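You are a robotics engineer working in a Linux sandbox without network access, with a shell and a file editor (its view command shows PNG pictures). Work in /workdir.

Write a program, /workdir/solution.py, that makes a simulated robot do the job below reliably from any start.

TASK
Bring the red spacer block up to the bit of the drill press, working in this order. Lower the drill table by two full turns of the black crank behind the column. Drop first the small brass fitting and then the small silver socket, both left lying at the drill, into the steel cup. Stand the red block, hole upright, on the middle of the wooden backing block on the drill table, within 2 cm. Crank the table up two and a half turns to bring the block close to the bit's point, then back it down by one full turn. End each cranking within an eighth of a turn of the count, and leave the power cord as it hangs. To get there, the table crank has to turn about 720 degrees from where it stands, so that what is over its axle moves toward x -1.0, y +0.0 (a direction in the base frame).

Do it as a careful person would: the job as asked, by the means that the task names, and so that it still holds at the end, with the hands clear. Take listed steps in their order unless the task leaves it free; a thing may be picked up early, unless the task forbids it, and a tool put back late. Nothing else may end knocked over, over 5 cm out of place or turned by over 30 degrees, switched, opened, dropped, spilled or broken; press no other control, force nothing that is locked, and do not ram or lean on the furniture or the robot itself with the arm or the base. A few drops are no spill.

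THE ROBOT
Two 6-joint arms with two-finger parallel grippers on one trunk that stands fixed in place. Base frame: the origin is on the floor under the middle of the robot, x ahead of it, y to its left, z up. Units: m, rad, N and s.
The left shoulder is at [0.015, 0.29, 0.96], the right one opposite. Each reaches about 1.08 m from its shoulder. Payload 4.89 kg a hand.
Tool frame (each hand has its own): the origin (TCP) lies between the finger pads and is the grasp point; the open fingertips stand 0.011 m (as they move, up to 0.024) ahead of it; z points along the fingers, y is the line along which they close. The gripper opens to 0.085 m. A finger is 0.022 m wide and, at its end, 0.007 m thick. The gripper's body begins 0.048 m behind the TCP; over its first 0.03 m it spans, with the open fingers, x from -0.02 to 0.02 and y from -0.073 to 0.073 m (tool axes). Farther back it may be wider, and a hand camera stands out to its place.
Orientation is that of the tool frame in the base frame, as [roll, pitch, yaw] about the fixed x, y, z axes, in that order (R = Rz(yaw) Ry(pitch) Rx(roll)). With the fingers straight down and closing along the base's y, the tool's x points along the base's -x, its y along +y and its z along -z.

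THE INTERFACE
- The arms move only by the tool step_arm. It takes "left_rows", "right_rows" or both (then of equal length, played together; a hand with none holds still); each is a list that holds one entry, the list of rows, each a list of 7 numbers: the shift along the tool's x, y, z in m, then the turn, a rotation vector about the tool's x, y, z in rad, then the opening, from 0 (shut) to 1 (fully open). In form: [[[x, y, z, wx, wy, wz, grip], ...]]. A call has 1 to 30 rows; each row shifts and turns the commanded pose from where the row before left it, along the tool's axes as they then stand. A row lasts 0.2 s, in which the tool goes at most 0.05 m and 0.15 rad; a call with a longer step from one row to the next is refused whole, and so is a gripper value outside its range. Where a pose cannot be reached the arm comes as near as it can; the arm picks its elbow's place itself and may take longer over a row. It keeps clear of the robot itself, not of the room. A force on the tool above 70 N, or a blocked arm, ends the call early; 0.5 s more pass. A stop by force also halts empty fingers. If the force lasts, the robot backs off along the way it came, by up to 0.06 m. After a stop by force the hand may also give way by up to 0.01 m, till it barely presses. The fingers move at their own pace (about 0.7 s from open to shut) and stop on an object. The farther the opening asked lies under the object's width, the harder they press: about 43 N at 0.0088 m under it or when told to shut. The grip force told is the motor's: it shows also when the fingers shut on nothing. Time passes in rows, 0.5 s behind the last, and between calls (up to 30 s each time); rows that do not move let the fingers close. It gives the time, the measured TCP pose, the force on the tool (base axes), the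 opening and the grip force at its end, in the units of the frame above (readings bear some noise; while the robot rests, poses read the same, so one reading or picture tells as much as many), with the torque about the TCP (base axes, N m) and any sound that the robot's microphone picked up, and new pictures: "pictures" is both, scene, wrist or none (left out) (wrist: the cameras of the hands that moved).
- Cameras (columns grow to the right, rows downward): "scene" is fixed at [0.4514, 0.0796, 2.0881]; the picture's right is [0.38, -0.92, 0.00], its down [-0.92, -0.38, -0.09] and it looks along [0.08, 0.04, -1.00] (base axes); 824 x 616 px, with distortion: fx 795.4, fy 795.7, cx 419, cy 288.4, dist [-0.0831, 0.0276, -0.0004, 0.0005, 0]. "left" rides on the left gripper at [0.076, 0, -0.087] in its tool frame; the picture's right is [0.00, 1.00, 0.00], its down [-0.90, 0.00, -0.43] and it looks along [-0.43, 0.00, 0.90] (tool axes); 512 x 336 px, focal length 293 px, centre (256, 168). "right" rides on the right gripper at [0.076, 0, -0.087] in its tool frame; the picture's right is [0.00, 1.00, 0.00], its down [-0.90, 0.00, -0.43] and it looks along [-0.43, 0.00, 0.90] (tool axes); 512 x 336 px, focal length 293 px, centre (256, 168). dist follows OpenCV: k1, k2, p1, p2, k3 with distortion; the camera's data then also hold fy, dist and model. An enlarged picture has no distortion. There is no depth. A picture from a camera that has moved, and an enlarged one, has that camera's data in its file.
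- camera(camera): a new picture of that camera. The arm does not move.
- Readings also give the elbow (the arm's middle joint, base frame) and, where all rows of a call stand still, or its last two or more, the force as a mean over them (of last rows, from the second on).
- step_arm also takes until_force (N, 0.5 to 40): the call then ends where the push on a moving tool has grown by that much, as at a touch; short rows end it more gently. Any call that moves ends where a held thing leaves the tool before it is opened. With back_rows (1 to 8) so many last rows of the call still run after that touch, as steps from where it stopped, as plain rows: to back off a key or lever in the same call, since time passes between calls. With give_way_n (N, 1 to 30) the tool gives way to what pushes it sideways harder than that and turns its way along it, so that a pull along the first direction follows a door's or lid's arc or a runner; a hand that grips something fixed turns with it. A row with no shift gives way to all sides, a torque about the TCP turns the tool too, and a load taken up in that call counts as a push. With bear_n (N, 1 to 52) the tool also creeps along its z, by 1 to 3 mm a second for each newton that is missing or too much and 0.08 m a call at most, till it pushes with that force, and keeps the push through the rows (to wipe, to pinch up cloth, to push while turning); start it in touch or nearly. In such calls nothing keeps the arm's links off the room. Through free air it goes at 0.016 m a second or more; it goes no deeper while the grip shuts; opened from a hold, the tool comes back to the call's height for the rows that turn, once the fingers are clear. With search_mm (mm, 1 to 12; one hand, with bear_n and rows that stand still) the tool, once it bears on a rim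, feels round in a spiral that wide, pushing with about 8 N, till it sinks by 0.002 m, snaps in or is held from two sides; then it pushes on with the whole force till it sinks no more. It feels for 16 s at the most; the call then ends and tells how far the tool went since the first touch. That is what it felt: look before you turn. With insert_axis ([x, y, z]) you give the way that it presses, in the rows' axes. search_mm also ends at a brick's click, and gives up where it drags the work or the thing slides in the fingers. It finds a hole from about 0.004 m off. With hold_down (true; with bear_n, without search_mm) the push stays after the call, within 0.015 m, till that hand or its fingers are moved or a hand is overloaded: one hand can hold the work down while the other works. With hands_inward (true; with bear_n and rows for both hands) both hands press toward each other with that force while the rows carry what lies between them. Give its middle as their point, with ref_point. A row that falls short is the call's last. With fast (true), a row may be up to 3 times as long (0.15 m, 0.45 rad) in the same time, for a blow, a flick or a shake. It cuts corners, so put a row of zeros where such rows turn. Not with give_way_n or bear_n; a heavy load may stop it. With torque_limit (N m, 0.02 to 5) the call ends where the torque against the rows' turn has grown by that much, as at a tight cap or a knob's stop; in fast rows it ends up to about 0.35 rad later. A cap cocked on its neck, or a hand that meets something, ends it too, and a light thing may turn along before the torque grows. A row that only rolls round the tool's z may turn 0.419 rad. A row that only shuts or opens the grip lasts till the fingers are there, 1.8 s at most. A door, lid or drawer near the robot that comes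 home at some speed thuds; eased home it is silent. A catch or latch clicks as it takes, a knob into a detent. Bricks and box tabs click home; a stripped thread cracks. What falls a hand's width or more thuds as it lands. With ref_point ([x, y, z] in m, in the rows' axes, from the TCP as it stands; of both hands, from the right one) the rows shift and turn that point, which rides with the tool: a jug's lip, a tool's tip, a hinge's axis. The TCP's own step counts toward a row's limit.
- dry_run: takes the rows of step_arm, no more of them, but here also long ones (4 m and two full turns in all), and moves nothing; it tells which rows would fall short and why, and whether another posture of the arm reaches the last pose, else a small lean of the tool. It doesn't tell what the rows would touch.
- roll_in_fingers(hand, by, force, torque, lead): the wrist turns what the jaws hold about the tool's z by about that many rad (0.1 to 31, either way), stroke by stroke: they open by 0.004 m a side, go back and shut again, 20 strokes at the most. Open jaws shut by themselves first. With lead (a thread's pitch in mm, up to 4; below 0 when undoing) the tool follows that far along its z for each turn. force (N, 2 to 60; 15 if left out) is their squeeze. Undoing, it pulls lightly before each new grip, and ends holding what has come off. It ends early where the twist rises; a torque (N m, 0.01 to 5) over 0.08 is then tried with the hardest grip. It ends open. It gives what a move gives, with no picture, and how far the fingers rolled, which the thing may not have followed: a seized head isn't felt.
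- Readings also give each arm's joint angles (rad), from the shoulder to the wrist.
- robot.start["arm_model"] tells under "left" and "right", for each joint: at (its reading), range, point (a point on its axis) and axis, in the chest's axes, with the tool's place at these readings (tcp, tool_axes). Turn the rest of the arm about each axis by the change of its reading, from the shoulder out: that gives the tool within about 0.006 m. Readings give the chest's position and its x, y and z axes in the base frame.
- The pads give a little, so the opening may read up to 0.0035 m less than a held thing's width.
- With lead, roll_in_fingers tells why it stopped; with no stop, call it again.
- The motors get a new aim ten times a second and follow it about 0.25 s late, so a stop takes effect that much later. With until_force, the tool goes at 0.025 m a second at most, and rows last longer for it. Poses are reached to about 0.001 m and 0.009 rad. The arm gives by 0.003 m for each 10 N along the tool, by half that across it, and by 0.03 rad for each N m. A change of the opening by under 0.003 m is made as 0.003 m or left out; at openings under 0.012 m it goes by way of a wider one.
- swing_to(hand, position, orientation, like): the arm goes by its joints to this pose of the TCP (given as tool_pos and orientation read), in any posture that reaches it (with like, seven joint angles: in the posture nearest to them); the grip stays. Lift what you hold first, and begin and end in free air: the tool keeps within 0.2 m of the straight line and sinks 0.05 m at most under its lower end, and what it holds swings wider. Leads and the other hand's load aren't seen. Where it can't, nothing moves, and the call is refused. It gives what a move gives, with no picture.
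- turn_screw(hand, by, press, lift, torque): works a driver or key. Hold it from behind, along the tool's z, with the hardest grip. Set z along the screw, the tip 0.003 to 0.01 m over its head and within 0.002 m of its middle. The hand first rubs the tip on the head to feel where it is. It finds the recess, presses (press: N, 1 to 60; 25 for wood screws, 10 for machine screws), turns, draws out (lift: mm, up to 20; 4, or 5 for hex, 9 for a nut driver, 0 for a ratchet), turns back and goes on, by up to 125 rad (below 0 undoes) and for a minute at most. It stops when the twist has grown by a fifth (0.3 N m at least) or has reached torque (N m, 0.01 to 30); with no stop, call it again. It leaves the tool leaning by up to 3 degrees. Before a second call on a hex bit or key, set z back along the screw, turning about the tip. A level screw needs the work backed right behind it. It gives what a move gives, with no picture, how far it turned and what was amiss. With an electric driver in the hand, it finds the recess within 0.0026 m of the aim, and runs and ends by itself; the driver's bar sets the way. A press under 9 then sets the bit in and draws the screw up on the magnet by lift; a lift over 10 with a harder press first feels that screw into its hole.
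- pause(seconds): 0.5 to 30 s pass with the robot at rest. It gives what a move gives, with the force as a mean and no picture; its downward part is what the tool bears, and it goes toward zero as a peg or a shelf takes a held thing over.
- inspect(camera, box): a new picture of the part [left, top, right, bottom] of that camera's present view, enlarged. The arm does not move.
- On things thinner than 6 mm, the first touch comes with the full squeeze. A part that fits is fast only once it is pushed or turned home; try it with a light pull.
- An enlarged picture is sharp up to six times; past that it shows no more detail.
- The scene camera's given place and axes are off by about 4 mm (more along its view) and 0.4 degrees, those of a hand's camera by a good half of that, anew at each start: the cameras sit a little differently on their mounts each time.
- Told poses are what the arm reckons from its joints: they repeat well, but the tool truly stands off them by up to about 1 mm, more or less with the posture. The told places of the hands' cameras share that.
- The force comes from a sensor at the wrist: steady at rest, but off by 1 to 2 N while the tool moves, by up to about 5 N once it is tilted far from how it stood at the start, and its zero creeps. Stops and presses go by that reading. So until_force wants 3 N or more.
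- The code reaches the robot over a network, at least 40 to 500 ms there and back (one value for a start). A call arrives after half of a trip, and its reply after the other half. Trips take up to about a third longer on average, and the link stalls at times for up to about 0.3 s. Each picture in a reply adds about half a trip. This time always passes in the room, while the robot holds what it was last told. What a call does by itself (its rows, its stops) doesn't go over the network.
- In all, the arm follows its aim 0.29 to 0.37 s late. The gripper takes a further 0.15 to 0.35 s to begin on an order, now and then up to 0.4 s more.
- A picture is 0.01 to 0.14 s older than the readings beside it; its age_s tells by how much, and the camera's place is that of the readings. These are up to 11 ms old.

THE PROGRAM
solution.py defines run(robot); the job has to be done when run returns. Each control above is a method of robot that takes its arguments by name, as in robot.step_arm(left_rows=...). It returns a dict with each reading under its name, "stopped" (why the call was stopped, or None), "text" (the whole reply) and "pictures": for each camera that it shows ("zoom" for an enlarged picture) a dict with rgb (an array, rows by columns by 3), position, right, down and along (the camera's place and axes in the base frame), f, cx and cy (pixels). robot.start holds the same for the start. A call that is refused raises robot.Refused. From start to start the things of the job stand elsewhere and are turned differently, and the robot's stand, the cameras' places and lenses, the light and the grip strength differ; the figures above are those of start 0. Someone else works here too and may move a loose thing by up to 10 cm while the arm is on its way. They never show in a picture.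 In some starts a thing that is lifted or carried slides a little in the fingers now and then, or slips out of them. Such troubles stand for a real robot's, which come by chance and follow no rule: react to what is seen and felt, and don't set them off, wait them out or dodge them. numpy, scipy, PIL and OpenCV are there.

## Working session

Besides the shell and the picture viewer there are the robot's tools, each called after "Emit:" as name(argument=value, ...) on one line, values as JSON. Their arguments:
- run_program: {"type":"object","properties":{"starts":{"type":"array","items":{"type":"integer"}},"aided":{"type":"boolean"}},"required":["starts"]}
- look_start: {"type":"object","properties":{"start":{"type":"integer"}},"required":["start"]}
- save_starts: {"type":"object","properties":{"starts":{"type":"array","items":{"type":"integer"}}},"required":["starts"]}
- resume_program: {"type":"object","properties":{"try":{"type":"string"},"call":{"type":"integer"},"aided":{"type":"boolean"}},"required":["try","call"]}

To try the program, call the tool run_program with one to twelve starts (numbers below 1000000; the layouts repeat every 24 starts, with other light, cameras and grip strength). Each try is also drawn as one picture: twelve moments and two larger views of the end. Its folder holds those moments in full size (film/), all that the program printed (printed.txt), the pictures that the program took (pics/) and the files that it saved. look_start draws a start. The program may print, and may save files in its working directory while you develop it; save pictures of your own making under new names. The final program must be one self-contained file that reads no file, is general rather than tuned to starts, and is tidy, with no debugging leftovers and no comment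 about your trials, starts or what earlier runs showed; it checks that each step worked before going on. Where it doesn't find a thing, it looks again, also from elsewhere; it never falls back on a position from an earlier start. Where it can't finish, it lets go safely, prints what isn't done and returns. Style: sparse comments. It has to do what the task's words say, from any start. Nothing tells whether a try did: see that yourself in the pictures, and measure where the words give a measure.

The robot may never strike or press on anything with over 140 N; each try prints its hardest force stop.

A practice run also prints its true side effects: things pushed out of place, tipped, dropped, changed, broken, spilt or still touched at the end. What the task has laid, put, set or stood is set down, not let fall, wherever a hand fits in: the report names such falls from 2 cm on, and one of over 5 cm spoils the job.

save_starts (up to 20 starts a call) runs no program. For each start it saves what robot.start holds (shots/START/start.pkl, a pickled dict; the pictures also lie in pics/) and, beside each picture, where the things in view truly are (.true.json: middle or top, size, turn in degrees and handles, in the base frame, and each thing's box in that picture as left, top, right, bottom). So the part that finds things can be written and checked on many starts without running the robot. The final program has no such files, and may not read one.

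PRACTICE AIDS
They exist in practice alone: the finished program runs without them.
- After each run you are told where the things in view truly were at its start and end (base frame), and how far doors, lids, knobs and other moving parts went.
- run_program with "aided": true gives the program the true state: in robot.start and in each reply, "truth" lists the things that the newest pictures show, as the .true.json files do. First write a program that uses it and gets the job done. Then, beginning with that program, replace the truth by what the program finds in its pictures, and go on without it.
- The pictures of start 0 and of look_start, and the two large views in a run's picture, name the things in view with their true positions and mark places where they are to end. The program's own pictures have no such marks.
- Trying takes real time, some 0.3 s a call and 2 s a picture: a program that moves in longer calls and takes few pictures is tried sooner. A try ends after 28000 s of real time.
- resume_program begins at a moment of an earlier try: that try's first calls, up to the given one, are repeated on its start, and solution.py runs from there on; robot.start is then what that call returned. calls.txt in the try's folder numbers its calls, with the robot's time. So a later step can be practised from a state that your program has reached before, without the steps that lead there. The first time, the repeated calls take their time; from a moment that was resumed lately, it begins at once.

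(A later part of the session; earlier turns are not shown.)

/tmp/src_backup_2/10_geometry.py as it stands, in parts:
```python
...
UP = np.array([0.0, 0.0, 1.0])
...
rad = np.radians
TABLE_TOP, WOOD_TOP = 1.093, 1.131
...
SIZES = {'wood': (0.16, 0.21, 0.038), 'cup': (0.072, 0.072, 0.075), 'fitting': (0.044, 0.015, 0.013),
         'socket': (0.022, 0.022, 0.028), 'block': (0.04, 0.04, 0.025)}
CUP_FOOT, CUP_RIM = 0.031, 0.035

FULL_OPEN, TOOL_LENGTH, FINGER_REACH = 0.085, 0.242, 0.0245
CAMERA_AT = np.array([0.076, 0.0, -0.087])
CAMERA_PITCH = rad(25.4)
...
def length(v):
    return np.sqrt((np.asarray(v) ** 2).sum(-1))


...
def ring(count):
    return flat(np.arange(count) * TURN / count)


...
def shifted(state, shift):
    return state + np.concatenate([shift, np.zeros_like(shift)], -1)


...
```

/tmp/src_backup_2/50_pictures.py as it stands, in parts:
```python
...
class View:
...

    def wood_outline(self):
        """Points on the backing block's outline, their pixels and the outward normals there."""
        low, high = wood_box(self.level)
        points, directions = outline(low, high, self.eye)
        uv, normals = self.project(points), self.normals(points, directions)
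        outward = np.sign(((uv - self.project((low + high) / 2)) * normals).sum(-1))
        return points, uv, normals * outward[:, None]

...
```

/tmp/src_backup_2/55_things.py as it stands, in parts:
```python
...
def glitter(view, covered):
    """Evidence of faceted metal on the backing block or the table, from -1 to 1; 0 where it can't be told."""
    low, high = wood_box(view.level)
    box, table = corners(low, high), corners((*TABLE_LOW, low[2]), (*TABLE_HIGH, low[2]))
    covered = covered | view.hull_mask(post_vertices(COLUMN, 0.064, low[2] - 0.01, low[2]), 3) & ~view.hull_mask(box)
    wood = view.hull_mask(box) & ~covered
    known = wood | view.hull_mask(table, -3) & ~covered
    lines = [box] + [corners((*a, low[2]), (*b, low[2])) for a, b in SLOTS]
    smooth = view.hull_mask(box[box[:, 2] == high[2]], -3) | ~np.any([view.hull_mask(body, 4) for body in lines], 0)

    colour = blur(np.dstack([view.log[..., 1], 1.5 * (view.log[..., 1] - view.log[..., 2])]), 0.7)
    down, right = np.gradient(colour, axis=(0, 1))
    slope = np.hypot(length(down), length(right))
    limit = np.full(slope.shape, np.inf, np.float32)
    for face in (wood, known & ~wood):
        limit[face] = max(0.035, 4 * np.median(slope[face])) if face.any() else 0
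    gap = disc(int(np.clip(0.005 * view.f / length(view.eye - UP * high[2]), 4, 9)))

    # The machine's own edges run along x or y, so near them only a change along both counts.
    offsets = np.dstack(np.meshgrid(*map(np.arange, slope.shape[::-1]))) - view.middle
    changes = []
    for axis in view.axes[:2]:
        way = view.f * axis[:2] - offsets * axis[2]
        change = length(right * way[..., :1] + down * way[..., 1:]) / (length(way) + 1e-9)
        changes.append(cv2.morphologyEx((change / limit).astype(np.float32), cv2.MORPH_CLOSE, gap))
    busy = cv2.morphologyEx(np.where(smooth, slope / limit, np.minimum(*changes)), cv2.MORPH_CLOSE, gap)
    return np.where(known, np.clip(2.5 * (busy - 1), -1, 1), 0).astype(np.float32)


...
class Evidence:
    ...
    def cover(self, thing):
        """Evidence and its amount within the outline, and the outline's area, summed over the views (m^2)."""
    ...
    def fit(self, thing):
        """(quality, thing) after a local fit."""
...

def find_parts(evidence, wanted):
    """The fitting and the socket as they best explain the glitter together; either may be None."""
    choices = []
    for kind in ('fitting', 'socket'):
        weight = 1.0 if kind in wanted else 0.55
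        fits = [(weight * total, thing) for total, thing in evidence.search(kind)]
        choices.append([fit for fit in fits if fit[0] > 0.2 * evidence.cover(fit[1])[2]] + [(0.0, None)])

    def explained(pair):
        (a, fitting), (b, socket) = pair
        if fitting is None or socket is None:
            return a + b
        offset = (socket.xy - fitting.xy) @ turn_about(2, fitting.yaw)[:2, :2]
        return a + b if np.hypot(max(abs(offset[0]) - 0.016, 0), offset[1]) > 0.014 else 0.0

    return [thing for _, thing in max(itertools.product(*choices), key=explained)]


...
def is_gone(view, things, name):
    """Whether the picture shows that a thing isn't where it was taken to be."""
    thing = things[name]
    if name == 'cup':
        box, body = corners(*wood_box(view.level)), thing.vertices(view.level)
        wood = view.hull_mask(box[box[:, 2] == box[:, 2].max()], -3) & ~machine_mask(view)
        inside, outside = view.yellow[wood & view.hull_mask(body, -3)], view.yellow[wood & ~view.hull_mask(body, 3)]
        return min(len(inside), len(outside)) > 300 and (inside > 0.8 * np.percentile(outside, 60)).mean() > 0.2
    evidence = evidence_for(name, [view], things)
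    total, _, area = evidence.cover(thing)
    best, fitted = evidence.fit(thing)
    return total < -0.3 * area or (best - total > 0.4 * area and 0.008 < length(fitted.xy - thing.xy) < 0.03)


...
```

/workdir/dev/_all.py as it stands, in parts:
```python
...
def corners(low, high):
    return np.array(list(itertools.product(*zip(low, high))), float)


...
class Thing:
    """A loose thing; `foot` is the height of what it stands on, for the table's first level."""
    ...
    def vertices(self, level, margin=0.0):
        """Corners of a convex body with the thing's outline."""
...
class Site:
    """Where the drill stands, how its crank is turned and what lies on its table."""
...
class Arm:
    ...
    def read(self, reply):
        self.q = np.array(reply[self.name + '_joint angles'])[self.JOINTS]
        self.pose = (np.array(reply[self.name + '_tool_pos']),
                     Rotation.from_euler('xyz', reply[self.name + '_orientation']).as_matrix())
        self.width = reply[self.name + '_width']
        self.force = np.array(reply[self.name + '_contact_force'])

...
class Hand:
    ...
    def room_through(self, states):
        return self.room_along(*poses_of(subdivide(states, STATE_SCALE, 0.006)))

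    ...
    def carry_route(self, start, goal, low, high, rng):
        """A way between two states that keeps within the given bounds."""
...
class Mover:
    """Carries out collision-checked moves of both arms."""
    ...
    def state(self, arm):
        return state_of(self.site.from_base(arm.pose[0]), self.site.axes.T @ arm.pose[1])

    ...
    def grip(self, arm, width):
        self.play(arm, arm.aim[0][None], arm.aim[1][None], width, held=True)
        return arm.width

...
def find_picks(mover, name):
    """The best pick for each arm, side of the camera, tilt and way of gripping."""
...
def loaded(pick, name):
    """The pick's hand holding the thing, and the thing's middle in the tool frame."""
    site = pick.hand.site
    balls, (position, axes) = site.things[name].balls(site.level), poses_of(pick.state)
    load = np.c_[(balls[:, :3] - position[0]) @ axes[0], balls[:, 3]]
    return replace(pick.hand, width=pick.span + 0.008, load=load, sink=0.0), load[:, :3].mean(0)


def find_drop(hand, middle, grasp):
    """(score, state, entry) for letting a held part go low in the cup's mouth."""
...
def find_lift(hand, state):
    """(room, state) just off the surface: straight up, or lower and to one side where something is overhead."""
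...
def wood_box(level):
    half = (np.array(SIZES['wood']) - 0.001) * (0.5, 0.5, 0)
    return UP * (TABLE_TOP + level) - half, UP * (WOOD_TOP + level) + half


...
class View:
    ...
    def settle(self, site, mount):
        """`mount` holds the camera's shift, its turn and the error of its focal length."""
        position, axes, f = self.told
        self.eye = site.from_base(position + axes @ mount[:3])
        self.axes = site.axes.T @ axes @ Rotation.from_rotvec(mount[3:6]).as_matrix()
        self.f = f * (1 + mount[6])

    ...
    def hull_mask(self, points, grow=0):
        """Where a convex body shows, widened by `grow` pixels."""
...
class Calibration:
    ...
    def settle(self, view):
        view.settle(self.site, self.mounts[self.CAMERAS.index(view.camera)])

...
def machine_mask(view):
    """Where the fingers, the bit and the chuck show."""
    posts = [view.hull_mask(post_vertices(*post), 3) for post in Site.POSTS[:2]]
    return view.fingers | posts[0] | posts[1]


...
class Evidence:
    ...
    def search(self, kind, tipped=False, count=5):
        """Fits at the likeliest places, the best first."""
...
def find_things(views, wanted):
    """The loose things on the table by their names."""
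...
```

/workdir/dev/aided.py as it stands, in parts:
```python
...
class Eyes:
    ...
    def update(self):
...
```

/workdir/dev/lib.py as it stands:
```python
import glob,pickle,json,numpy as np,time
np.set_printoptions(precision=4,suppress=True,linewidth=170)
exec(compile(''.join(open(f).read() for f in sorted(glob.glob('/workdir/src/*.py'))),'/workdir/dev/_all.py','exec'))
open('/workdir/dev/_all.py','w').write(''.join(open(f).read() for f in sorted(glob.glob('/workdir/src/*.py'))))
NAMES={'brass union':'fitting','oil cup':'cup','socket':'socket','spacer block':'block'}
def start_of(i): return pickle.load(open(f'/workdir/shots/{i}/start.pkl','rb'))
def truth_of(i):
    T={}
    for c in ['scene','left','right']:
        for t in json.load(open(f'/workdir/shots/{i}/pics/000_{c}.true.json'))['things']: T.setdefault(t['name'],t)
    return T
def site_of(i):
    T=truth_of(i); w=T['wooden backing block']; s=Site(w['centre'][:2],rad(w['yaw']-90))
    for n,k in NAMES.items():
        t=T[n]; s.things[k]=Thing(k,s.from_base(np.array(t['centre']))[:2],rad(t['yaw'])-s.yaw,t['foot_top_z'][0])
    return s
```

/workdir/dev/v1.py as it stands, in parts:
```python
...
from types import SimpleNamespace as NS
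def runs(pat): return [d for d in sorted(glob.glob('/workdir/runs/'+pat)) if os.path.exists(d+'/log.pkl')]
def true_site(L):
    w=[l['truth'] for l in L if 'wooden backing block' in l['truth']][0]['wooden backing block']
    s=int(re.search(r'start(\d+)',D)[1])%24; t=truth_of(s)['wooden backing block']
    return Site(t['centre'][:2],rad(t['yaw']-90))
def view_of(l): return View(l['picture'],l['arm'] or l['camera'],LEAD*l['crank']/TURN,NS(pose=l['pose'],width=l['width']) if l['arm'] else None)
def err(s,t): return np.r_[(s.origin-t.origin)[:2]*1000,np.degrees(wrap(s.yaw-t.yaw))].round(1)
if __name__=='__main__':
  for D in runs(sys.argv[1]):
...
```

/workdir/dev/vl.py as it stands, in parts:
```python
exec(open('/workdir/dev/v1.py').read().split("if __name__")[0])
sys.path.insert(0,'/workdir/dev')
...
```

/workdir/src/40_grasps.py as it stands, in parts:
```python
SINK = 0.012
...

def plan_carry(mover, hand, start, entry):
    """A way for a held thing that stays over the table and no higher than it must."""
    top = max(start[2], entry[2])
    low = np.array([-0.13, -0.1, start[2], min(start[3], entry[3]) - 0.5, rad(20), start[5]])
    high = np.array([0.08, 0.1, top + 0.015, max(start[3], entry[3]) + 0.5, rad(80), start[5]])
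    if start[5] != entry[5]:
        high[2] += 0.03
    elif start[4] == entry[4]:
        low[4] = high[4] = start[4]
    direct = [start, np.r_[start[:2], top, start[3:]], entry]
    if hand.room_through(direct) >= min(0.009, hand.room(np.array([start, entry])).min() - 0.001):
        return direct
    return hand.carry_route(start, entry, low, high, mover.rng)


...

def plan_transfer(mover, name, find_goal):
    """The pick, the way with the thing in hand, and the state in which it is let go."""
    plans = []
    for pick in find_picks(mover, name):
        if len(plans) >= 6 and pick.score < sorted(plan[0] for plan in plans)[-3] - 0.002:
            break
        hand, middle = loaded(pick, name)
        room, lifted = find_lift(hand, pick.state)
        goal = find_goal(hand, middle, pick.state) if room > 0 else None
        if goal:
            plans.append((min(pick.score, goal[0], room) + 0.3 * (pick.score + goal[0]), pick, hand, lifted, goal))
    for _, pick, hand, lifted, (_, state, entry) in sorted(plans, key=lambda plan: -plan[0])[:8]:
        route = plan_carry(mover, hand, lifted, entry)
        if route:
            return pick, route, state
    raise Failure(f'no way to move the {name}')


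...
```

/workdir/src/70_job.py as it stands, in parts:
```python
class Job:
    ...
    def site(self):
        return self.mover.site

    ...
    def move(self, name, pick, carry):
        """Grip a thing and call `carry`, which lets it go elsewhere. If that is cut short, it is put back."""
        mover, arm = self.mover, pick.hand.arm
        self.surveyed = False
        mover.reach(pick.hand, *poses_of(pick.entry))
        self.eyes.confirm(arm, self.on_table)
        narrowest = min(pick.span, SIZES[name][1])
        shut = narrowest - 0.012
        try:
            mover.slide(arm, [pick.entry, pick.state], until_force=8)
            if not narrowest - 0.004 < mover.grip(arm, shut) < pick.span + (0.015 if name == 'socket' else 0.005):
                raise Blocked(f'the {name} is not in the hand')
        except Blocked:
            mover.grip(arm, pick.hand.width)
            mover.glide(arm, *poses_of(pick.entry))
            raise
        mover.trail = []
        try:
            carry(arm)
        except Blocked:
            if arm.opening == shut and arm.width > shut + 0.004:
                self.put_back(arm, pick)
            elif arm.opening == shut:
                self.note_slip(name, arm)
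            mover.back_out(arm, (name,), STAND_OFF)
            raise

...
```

View /workdir/dev/v.png

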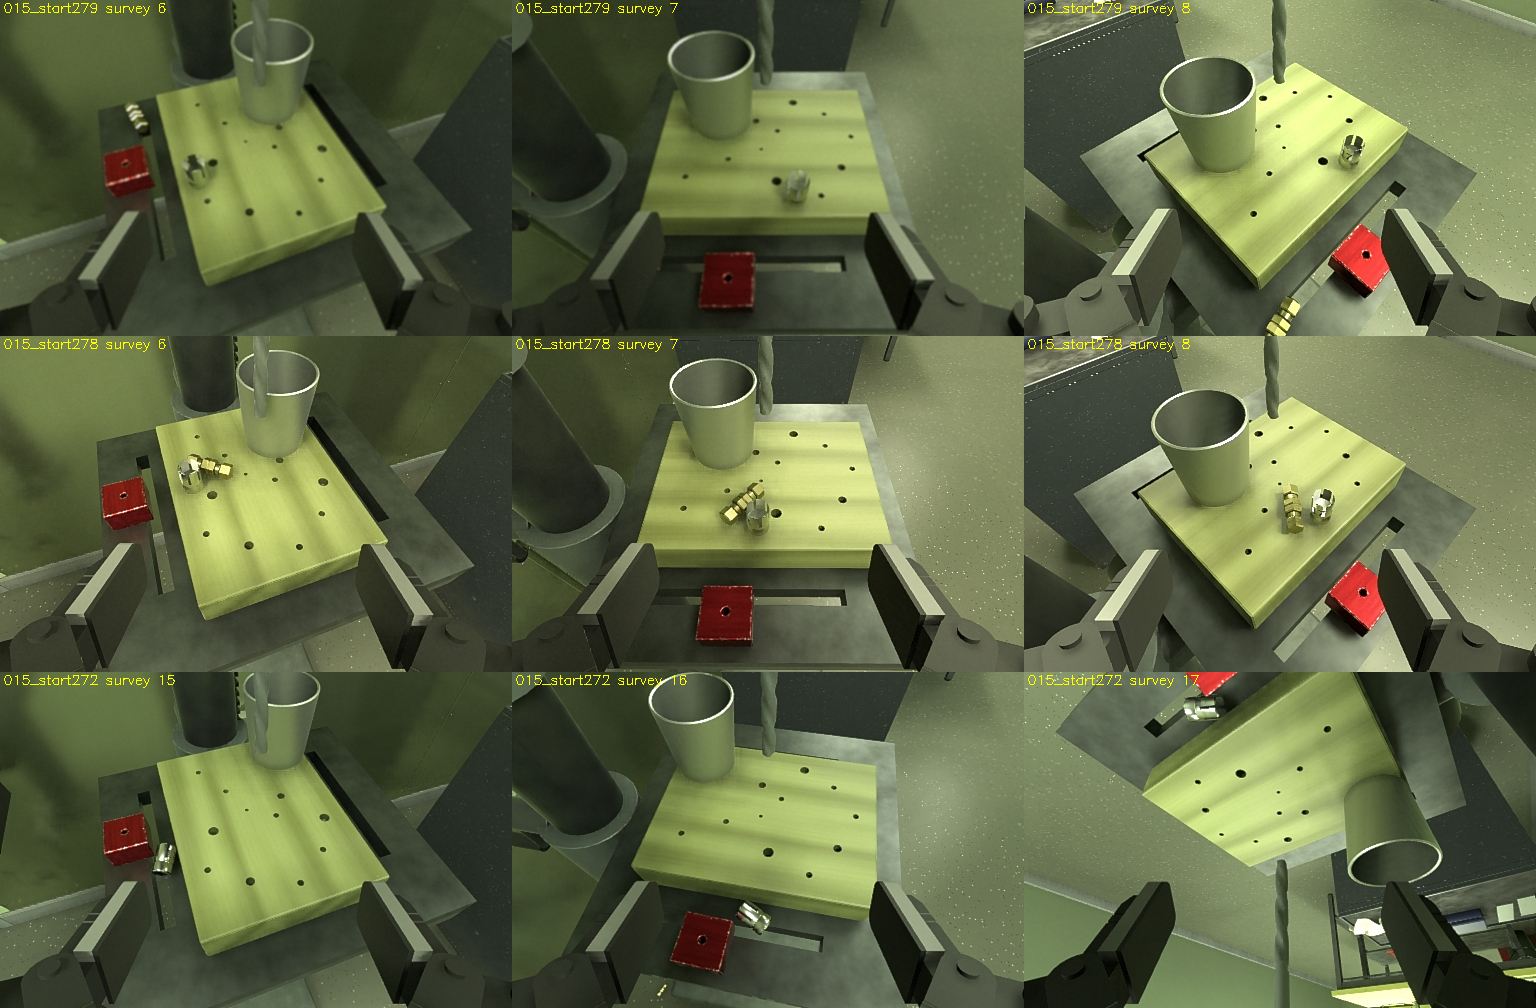

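```bash
cd /workdir; cat > dev/ul.py <<'E'
exec(open('/workdir/dev/v1.py').read().split("if __name__")[0])
def load(d):
    L=pickle.load(open(d+'/log.pkl','rb')); return L
def uview(l,ref=None):
    xy,yaw,mounts=(ref or l)['site']; s=Site(xy,yaw); v=view_of(l); v.settle(s,mounts[('left','right').index(l['arm'])]); return v
def uthings(l): return {k:Thing(k,*t) for k,t in l['things'].items()}
def groups(L):
    """surveys: (views' logs, next log)"""
    out=[];cur=[]
    for l in L+[None]:
        if l is not None and l['label']=='survey' and (not cur or l['call']-cur[-1]['call']<13): cur.append(l); continue
        if cur: out.append((cur,l))
        cur=[l] if l is not None and l['label']=='survey' else []
    return out
class R: pass
def mover_at(d,l,things):
    r=R(); r.start=start_of(int(re.search(r'start(\d+)',d)[1])%24); m=Mover(r); m.site=s=Site(*l['site'][:2]); s.crank=l['crank']; s.things.update(things); m.active=m.arms[0]; return m
E
cat > dev/v16.py <<'E'
exec(open('/workdir/dev/ul.py').read())
F={'fitting':[],'socket':[]}
def tint(V,t):
    a=[]
    for v in V:
        box=corners(*wood_box(v.level)); wood=v.log[v.hull_mask(box[box[:,2]==box[:,2].max()],-3)&~v.fingers]
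        m=v.hull_mask(t.vertices(v.level),-1)&~machine_mask(v)&(v.rgb.max(-1)<240)
        if m.sum()>20: a.append(v.log[m]-np.median(wood,0))
    a=np.concatenate(a); return np.median(a[:,0]-a[:,1]),np.median(a[:,1]-a[:,2]),np.median(a[:,0]-a[:,2])
for d in runs('01[345]*'):
    L=load(d); 
    for S,n in groups(L)[:3]:
        if n is None or len(S)!=3: continue
        V=[uview(l,n) for l in S]; th=uthings(n)
        for k in F:
            if k in th:
                F[k].append(tint(V,th[k]))
                if d.endswith('279') or th[k].foot<1.1: print(d[-3:],k,th[k].xy,np.round(F[k][-1],2))
for k in F: print(k,len(F[k]),'\n',np.percentile(F[k],[0,3,10,50,90,97,100],axis=0).T.round(2))
E
cat > dev/v17.py <<'E'
exec(open('/workdir/dev/ul.py').read())
for r,name,want in(('278','fitting',{'cup','block','fitting','socket'}),('272','socket',{'cup','block','socket'})):
    d='/workdir/runs/015_start'+r; L=load(d); S=groups(L)[-1][0][-3:]; V=[uview(l,S[-1]) for l in S]; th=find_things(V,want); print(r,th)
    m=mover_at(d,S[-1],th); P=find_picks(m,name); print(len(P))
    for p in P[:6]:
        h,mid=loaded(p,name); room,l=find_lift(h,p.state); print('%.4f'%p.score,p.span,np.degrees(p.state[3:]).round(),'lift %.4f'%room,bool(find_drop(h,mid,p.state)))
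E
export OMP_NUM_THREADS=1; python3 dev/v16.py > dev/o1.txt 2>&1 & python3 dev/v17.py > dev/o2.txt 2>&1; wait; cat dev/o1.txt dev/o2.txt
```

```text
279 fitting [-0.066   0.0364] [0.03 0.11 0.14]
279 socket [-0.062  -0.0231] [-0.   -0.07 -0.07]
279 fitting [-0.0667  0.0359] [0.04 0.12 0.15]
279 socket [-0.062  -0.0236] [-0.01 -0.05 -0.06]
279 fitting [-0.0582 -0.0252] [-0.   -0.04 -0.04]
279 socket [-0.1075  0.106 ] [ 0.04 -0.13 -0.1 ]
fitting 57 
 [[-0.    0.02  0.03  0.04  0.04  0.04  0.05]
 [-0.05 -0.02  0.05  0.12  0.16  0.2   0.23]
 [-0.04  0.02  0.09  0.16  0.19  0.22  0.24]]
socket 70 
 [[-0.01 -0.01 -0.01 -0.    0.    0.01  0.04]
 [-0.13 -0.13 -0.11 -0.05 -0.02 -0.01  0.  ]
 [-0.13 -0.12 -0.1  -0.06 -0.03 -0.02 -0.  ]]
278 {'cup': Thing(kind='cup', xy=array([0.0375, 0.043 ]), yaw=0.0, foot=np.float64(1.131), tipped=False), 'block': Thing(kind='block', xy=array([-0.1247,  0.0289]), yaw=np.float64(0.0544616580350641), foot=np.float64(1.093), tipped=False), 'fitting': Thing(kind='fitting', xy=array([-0.0381,  0.0171]), yaw=np.float64(2.5672097291536535), foot=np.float64(1.131), tipped=False), 'socket': Thing(kind='socket', xy=array([-0.0566,  0.008 ]), yaw=np.float64(0.5799584048624485), foot=np.float64(1.131), tipped=False)}
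28
0.0083 0.044 [417.  46.   0.] lift -0.0008 True
0.0081 0.044 [417.  39.   0.] lift -0.0008 True
0.0079 0.044 [417.  32.   0.] lift -0.0008 True
0.0076 0.044 [417.  25.   0.] lift -0.0008 False
0.0074 0.044 [417.  55.   0.] lift -0.0008 True
0.0073 0.044 [417.  46. 180.] lift -0.0008 True
272 {'cup': Thing(kind='cup', xy=array([0.053 , 0.0755]), yaw=0.0, foot=np.float64(1.131), tipped=False), 'block': Thing(kind='block', xy=array([-0.1271,  0.0305]), yaw=np.float64(-0.05927367227588528), foot=np.float64(1.093), tipped=False), 'socket': Thing(kind='socket', xy=array([-0.0972, -0.0071]), yaw=np.float64(-0.20931012217043402), foot=np.float64(1.093), tipped=False)}
0
```

```bash
cd /workdir; cp -r src /tmp/src_backup_3; python3 - <<'E'
def sub(p,a,b,n=1):
    s=open(p).read(); assert s.count(a)>=1,(p,a); open(p,'w').write(s.replace(a,b))
k='src/40_grasps.py'; j='src/70_job.py'; t='src/55_things.py'; g='src/10_geometry.py'
s=open(k).read(); a=s.index('def plan_carry'); b=s.index('def plan_transfer')
s=s[:a]+'''def places_to_rise(site, start, entry):
    """Places on the backing block that are clear of its edges and of the cup, the best first, then the start's."""
    half = np.array(SIZES['wood'][:2]) / 2
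    xy = np.r_[[start[:2]], list(itertools.product(np.arange(-0.06, 0.061, 0.015), np.arange(-0.075, 0.076, 0.015)))]
    clear = np.minimum((half - np.abs(xy)).min(1), 2 * (length(xy - site.things['cup'].xy) - CUP_RIM))
    scores = np.minimum(clear, 0.055) - 0.15 * (length(xy - start[:2]) + length(xy - entry[:2]))
    wanted = start[2] > WOOD_TOP + site.level and entry[2] > start[2] + 0.03
    return [xy[k] for k in np.argsort(-scores)[:40] if wanted and scores[k] > scores[0]] + [start[:2]]


def plan_carry(mover, hand, start, entry):
    """A way for a held thing that stays over the table and no higher than it must."""
    top, needed = max(start[2], entry[2]), min(0.009, hand.room(np.array([start, entry])).min() - 0.001)
    for xy in places_to_rise(hand.site, start, entry):
        route = [start, np.r_[xy, start[2:]], np.r_[xy, top, start[3:]], entry]
        if hand.room_through(route) >= needed:
            return route
    low = np.array([-0.13, -0.1, start[2], min(start[3], entry[3]) - 0.5, rad(20), start[5]])
    high = np.array([0.08, 0.1, top + 0.015, max(start[3], entry[3]) + 0.5, rad(80), start[5]])
    if start[5] != entry[5]:
        high[2] += 0.03
    elif start[4] == entry[4]:
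        low[4] = high[4] = start[4]
    return hand.carry_route(start, entry, low, high, mover.rng)


def find_lift(hand, state):
    """(room, state) just off the surface: straight up, or away from what is overhead or what the thing lies against."""
    lifts = [(0.008 * UP, 0.0), (0.035 * UP, 0.003)] + [(0.006 * UP + 0.012 * out, 0.002) for out in ring(12)]
    hand = replace(hand, sink=SINK)
    slack, options = max(0.004 - hand.room(state)[0], 0.0), []
    for lift, cost in lifts:
        way = [state, shifted(state, lift)]
        room = min(hand.room_through(way) + slack, hand.room(way[1])[0], replace(hand, load=None).room_through(way))
        options.append((min(room, 0.01) - cost, way[1]))
        if room > 0.008:
            break
    return max(options, key=lambda option: option[0])


'''+s[b:]
open(k,'w').write(s)
sub(g,"CUP_FOOT, CUP_RIM = 0.031, 0.035\n","""CUP_FOOT, CUP_RIM = 0.031, 0.035
HELD_WIDTHS = {'fitting': [(0.011, 0.019), (0.039, 0.049)], 'socket': [(0.019, 0.037)],
               'block': [(0.036, 0.045)], 'cup': [(0.063, 0.072)]}
""")
sub(j,'''        narrowest = min(pick.span, SIZES[name][1])
        shut = narrowest - 0.012
''','''        shut = HELD_WIDTHS[name][0][0] - 0.008
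''')
sub(j,'''            if not narrowest - 0.004 < mover.grip(arm, shut) < pick.span + (0.015 if name == 'socket' else 0.005):''',
'''            width = mover.grip(arm, shut)
            if not any(least < width < most for least, most in HELD_WIDTHS[name]):''')
sub(t,'''def find_parts(evidence, wanted):
    """The fitting and the socket as they best explain the glitter together; either may be None."""
    choices = []
    for kind in ('fitting', 'socket'):
        weight = 1.0 if kind in wanted else 0.55
        fits = [(weight * total, thing) for total, thing in evidence.search(kind)]
        choices.append([fit for fit in fits if fit[0] > 0.2 * evidence.cover(fit[1])[2]] + [(0.0, None)])
''','''def brassiness(views, thing):
    """From 0 for steel to 1 for brass, by how much redder than the wood the thing looks."""
    tints = []
    for view in views:
        red = view.log[..., 0] - view.log[..., 1]
        inside = view.hull_mask(thing.vertices(view.level), -1) & ~view.fingers & (view.rgb.max(-1) < 240)
        tints += list(red[inside] - np.median(red[view.wood_top() & ~view.fingers]))
    return np.clip((np.median(tints) - 0.008) / 0.018, 0, 1) if tints else 0.5


def find_parts(evidence, wanted):
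    """The fitting and the socket as they best explain the glitter together; either may be None."""
    choices = []
    for kind, brass in (('fitting', 1), ('socket', 0)):
        weight = 1.0 if kind in wanted else 0.55
        choices.append([(weight * total * (1 - abs(brassiness(evidence.views, thing) - brass) / 2), thing)
                        for total, thing in evidence.search(kind) if weight * total > 0.2 * evidence.cover(thing)[2]]
                       + [(0.0, None)])
''')
sub(t,'''        box, body = corners(*wood_box(view.level)), thing.vertices(view.level)
        wood = view.hull_mask(box[box[:, 2] == box[:, 2].max()], -3) & ~machine_mask(view)
''','''        wood, body = view.wood_top() & ~machine_mask(view), thing.vertices(view.level)
''')
sub(t,"smooth = view.hull_mask(box[box[:, 2] == high[2]], -3) | ","smooth = view.wood_top() | ")
sub('src/50_pictures.py','''    def wood_outline(self):''','''    def wood_top(self):
        return self.hull_mask(corners(*wood_box(self.level))[1::2], -3)

    def wood_outline(self):''')
E
cat > dev/v18.py <<'E'
exec(open('/workdir/dev/ul.py').read())
for d in sum([runs(p) for p in sys.argv[1:]],[]):
    L=load(d); o=[]
    for S,n in groups(L):
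        if n is None or len(S)!=3: continue
        old=uthings(n); old.pop('wood'); new=find_things([uview(l,n) for l in S],set(old))
        for k in set(old)|set(new):
            if k not in old or k not in new or length(old[k].xy-new[k].xy)>0.003: o.append((S[0]['call'],k,old.get(k) and old[k].xy,new.get(k) and (new[k].xy,round(np.degrees(new[k].yaw)))))
    if o: print(d[-3:],*o,flush=True)
E
cat dev/t5.py; export OMP_NUM_THREADS=1; python3 dev/v18.py '01[345]*' > dev/o1.txt 2>&1 & python3 dev/v17.py > dev/o2.txt 2>&1; wait; cat dev/o1.txt; cut -c1-100 dev/o2.txt
```

```text
exec(open('/workdir/dev/lib.py').read())
import sys
class R: pass

def fmt(s): return '(%.3f %.3f %.3f h%.0f t%.0f %s)'%(*s[:3],*np.degrees(s[3:5]),'dn' if s[5] else 'up')
for i in eval(sys.argv[2]):
    r=R(); r.start=start_of(i); m=Mover(r); m.site=site_of(i); m.site.crank=-2*TURN; m.active=m.arms[0]
    if i==22: m.site.things['cup'].xy=np.array([0.042,-0.046])
    line=[]
    for name,g in(('fitting',find_drop),('socket',find_drop),('block',find_stand)):
        t=time.time()
        try:
            pick,route,state=plan_transfer(m,name,g); h,mid=loaded(pick,name)
            print(i,name,pick.hand.arm.name,'w%.3f/%.3f'%(pick.span,pick.hand.width),fmt(pick.state),'sc %.4f'%pick.score,'n',len(route),'rr %.3f'%h.room_through(route),fmt(state),'room %.3f'%replace(h,sink=SINK).room(state)[0],'%.1fs'%(time.time()-t))
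        except Failure as e: print(i,'FAIL',e,'%.1fs'%(time.time()-t))
        del m.site.things[name]
279 (124, 'socket', array([-0.1075,  0.106 ]), (array([-0.0622, -0.024 ]), 18)) (124, 'fitting', array([-0.0582, -0.0252]), None)
278 {'cup': Thing(kind='cup', xy=array([0.0375, 0.043 ]), yaw=0.0, foot=np.float64(1.131), tipped=Fa
28
0.0083 0.044 [417.  46.   0.] lift 0.0020 True
0.0081 0.044 [417.  39.   0.] lift 0.0020 True
0.0079 0.044 [417.  32.   0.] lift 0.0019 True
0.0076 0.044 [417.  25.   0.] lift 0.0019 False
0.0074 0.044 [417.  55.   0.] lift 0.0020 True
0.0073 0.044 [417.  46. 180.] lift 0.0020 True
272 {'cup': Thing(kind='cup', xy=array([0.053 , 0.0755]), yaw=0.0, foot=np.float64(1.131), tipped=Fa
0
```

```bash
cd /workdir && ls src dev && wc -l src/*.py && cat dev/build.sh && cat src/70_job.py
```

```text
dev:
_all.py
aided.py
build.sh
calls.py
ck.py
core0.py
crank1.py
fake.py
inject.py
kin.py
lib.py
m0.png
m1.png
mc.py
mc2.py
mont.py
moves.py
o1.txt
o2.txt
selfie.py
show.py
survey.py
t1.py
t1b.py
t2.py
t3.py
t4.py
t5.py
t6.py
t7.py
t8.py
t9.py
tab.py
tm.py
trace.py
ul.py
util.py
v.png
v1.py
v10.py
v11.py
v12.py
v13.py
v14.py
v15.py
v16.py
v17.py
v18.py
v2.png
v2.py
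v3.py
v4.py
v4b.py
v5.py
v6.py
v7.py
v8.py
v9.py
vl.py
wire.py
x.py

src:
10_geometry.py
20_planning.py
30_motion.py
40_grasps.py
45_crank.py
46_views.py
50_pictures.py
55_things.py
60_eyes.py
70_job.py
  338 src/10_geometry.py
  139 src/20_planning.py
  162 src/30_motion.py
  235 src/40_grasps.py
   46 src/45_crank.py
   24 src/46_views.py
  220 src/50_pictures.py
  236 src/55_things.py
  105 src/60_eyes.py
  223 src/70_job.py
 1728 total
#!/bin/bash
cd /workdir; cat src/*.py "$@" > solution.py; python3 -c "import ast;ast.parse(open('/workdir/solution.py').read())" && wc -l solution.py


class Job:
    """Each step gives True once it sees its work done, and is called again till then."""

    ATTEMPTS = 8

    def __init__(self, robot):
        self.mover = Mover(robot)
        self.eyes = Eyes(self.mover)
        self.on_table = {'cup', 'block', 'fitting', 'socket'}
        self.maybe_in_cup = set()
        self.surveyed = False
        self.first_angle = None

    @property
    def site(self):
        return self.mover.site

    def look(self, *needed):
        if not self.surveyed:
            self.eyes.survey(self.on_table)
            self.surveyed = True
        for name in needed:
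            if name not in self.site.things:
                raise Failure(f'the {name} is not in sight')

    def get_bearings(self):
        self.eyes.find_drill()
        self.look()
        if not self.eyes.calibration.fits():
            raise Blocked('the pictures disagree about the backing block')
        return True

    def stroke(self, strokes, pitch, goal):
        """Swing the open hand round the handle, grip and turn it, and let go."""
        mover, site, arm = self.mover, self.site, strokes.hand.arm
        step = (goal - site.crank) / np.ceil(abs(goal - site.crank) / (strokes.high - strokes.low) - 0.05)
        mover.glide(arm, *strokes.poses(site.crank, pitch), pace=0.018, then=Strokes.SHUT)
        if abs(arm.width - 2 * HANDLE_RADIUS) > 0.004:
            raise Blocked('the crank handle is not in the hand')
        turns, before = np.linspace(0, step, int(abs(step) / 0.115) + 2)[1:], site.crank
        try:
            mover.glide(arm, *strokes.poses(before + turns, pitch + turns), pace=0.018, held=True)
        finally:
            # The arm gives under load, so the handle is let go where it is felt to be.
            site.crank = strokes.felt_angle()
        mover.glide(arm, *strokes.poses(site.crank, pitch + site.crank - before), held=True, then=Strokes.LOOSE)
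        if (site.crank - before) / step < 0.3:
            raise Blocked('the crank does not follow')

    def crank_to(self, turns):
        """To so many turns from where the crank first stood; below 0 is lower."""
        mover, site = self.mover, self.site
        goal = (self.first_angle or 0.0) + turns * TURN
        if abs(goal - site.crank) < rad(20):
            return True
        self.surveyed = False
        strokes, sense = plan_strokes(mover, site.crank, goal), np.sign(goal - site.crank)
        arm, pitch = strokes.hand.arm, strokes.high if sense < 0 else strokes.low
        mover.reach(replace(strokes.hand, width=FULL_OPEN), *strokes.poses(site.crank, pitch, CRANK_STAND_OFF))
        self.eyes.find_crank(arm)
        if self.first_angle is None:
            self.first_angle = site.crank
            goal += site.crank
        mover.reach(strokes.hand, *strokes.poses(site.crank, pitch, CRANK_STAND_OFF))
        try:
            mover.glide(arm, *strokes.poses(site.crank, pitch), until_force=15)
            while sense * (goal - site.crank) > rad(10):
                self.stroke(strokes, pitch, goal)
        finally:
            mover.grip(arm, Strokes.LOOSE)
            state = mover.state(arm)
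            mover.slide(arm, [state, shifted(state, -CRANK_STAND_OFF * poses_of(state)[1][0, :, 2])])
            mover.grip(arm, FULL_OPEN)
        self.eyes.find_crank(arm)
        self.eyes.check_level()
        return False

    def move(self, name, pick, carry):
        """Grip a thing and call `carry`, which lets it go elsewhere. If that is cut short, it is put back."""
        mover, arm = self.mover, pick.hand.arm
        self.surveyed = False
        mover.reach(pick.hand, *poses_of(pick.entry))
        self.eyes.confirm(arm, self.on_table)
        shut = HELD_WIDTHS[name][0][0] - 0.008
        try:
            mover.slide(arm, [pick.entry, pick.state], until_force=8)
            width = mover.grip(arm, shut)
            if not any(least < width < most for least, most in HELD_WIDTHS[name]):
                raise Blocked(f'the {name} is not in the hand')
        except Blocked:
            mover.grip(arm, pick.hand.width)
            mover.glide(arm, *poses_of(pick.entry))
            raise
        mover.trail = []
        try:
            carry(arm)
        except Blocked:
            if arm.opening == shut and arm.width > shut + 0.004:
                self.put_back(arm, pick)
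            elif arm.opening == shut:
                self.note_slip(name, arm)
            mover.back_out(arm, (name,), STAND_OFF)
            raise

    def put_back(self, arm, pick):
        mover = self.mover
        with suppress(Blocked):
            mover.retrace(arm)
        mover.set_down(arm, pick.state[2] - 0.005 - (WOOD_TOP - TABLE_TOP))
        mover.grip(arm, max(pick.hand.width, arm.width + 0.008))

    def note_slip(self, name, arm):
        things, xy = self.site.things, self.mover.state(arm)[:2]
        if length(xy - things[name].xy) > 0.03:
            things[name] = replace(things[name], xy=xy, foot=foot_at(xy))
        if name != 'cup' and length(xy - things['cup'].xy) < 0.06:
            self.maybe_in_cup.add(name)

    def free_middle(self):
        self.look('cup')
        if length(self.site.things['cup'].xy) > 0.042:
            return True
        mover = self.mover
        pick, path, goal = plan_cup_move(mover)

        def carry(arm):
            mover.glide(arm, *path, pace=0.006, until_force=12)
            mover.set_down(arm, path[0][-1, 2] - 0.008)
            mover.grip(arm, FULL_OPEN)
            self.site.things['cup'].xy = goal
            mover.back_out(arm, ('cup',), STAND_OFF + 0.02)

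        self.move('cup', pick, carry)
        return False

    def drop_in_cup(self, name):
        self.look('cup')
        if name in self.maybe_in_cup and name not in self.site.things:
            self.on_table.discard(name)
            return True
        self.look(name)
        mover = self.mover
        pick, route, state = plan_transfer(mover, name, find_drop)

        def carry(arm):
            mover.slide(arm, [pick.state, *route])
            self.eyes.confirm(arm, ['cup'])
            mover.slide(arm, [route[-1], state], until_force=8)
            mover.grip(arm, max(pick.span, arm.width) + 0.008)
            self.on_table.discard(name)
            self.maybe_in_cup.add(name)
            del self.site.things[name]
            mover.slide(arm, [state, route[-1]])

        self.move(name, pick, carry)
        return False

    def block_miss(self):
        """How far the block is from the middle; inf unless it stands hole upright."""
        self.look('block')
        block = self.site.things['block']
        return np.inf if block.tipped else length(block.xy)

    def stand_block(self):
        if self.block_miss() < 0.017:
            return True
        if not self.free_middle():
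            return False
        mover = self.mover
        pick, route, state = plan_transfer(mover, 'block', find_stand)

        def carry(arm):
            mover.slide(arm, [pick.state, *route])
            if not mover.set_down(arm, state[2] - 0.01):
                raise Blocked('the block met nothing to stand on')
            mover.grip(arm, pick.hand.width)
            middle = state[:3] + poses_of(state)[1][0] @ loaded(pick, 'block')[1]
            self.site.things['block'] = Thing('block', middle[:2], state[3])
            mover.back_out(arm, ('block',), STAND_OFF)

        self.move('block', pick, carry)
        return False

    def check_end(self):
        if self.block_miss() > 0.02:
            raise Failure('the block is no longer on the middle')
        return True

    def repeat(self, step, *arguments):
        trouble = 'it did not hold'
        for _ in range(self.ATTEMPTS):
            try:
                if step(*arguments):
                    return
            except Blocked as stop:
                trouble, self.surveyed = str(stop), False
        raise Failure(trouble)

    def run(self):
        steps = [('find the drill', self.get_bearings),
                 ('lower the table by two turns', self.crank_to, -2),
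                 ('free the middle of the backing block', self.free_middle),
                 ('drop the brass fitting into the cup', self.drop_in_cup, 'fitting'),
                 ('drop the socket into the cup', self.drop_in_cup, 'socket'),
                 ('stand the red block on the middle', self.stand_block),
                 ('raise the table by two and a half turns', self.crank_to, 0.5),
                 ('lower the table by one turn', self.crank_to, -0.5),
                 ('check the block at the end', self.check_end)]
        try:
            while steps:
                self.repeat(*steps[0][1:])
                steps.pop(0)
        except (Failure, self.mover.robot.Refused) as error:
            print(f'Stopped: {error}. Not done:', '; '.join(step[0] for step in steps))
        for arm in self.mover.arms if self.site else []:
            with suppress(Blocked):
                self.mover.park(arm)


def run(robot):
    Job(robot).run()
```

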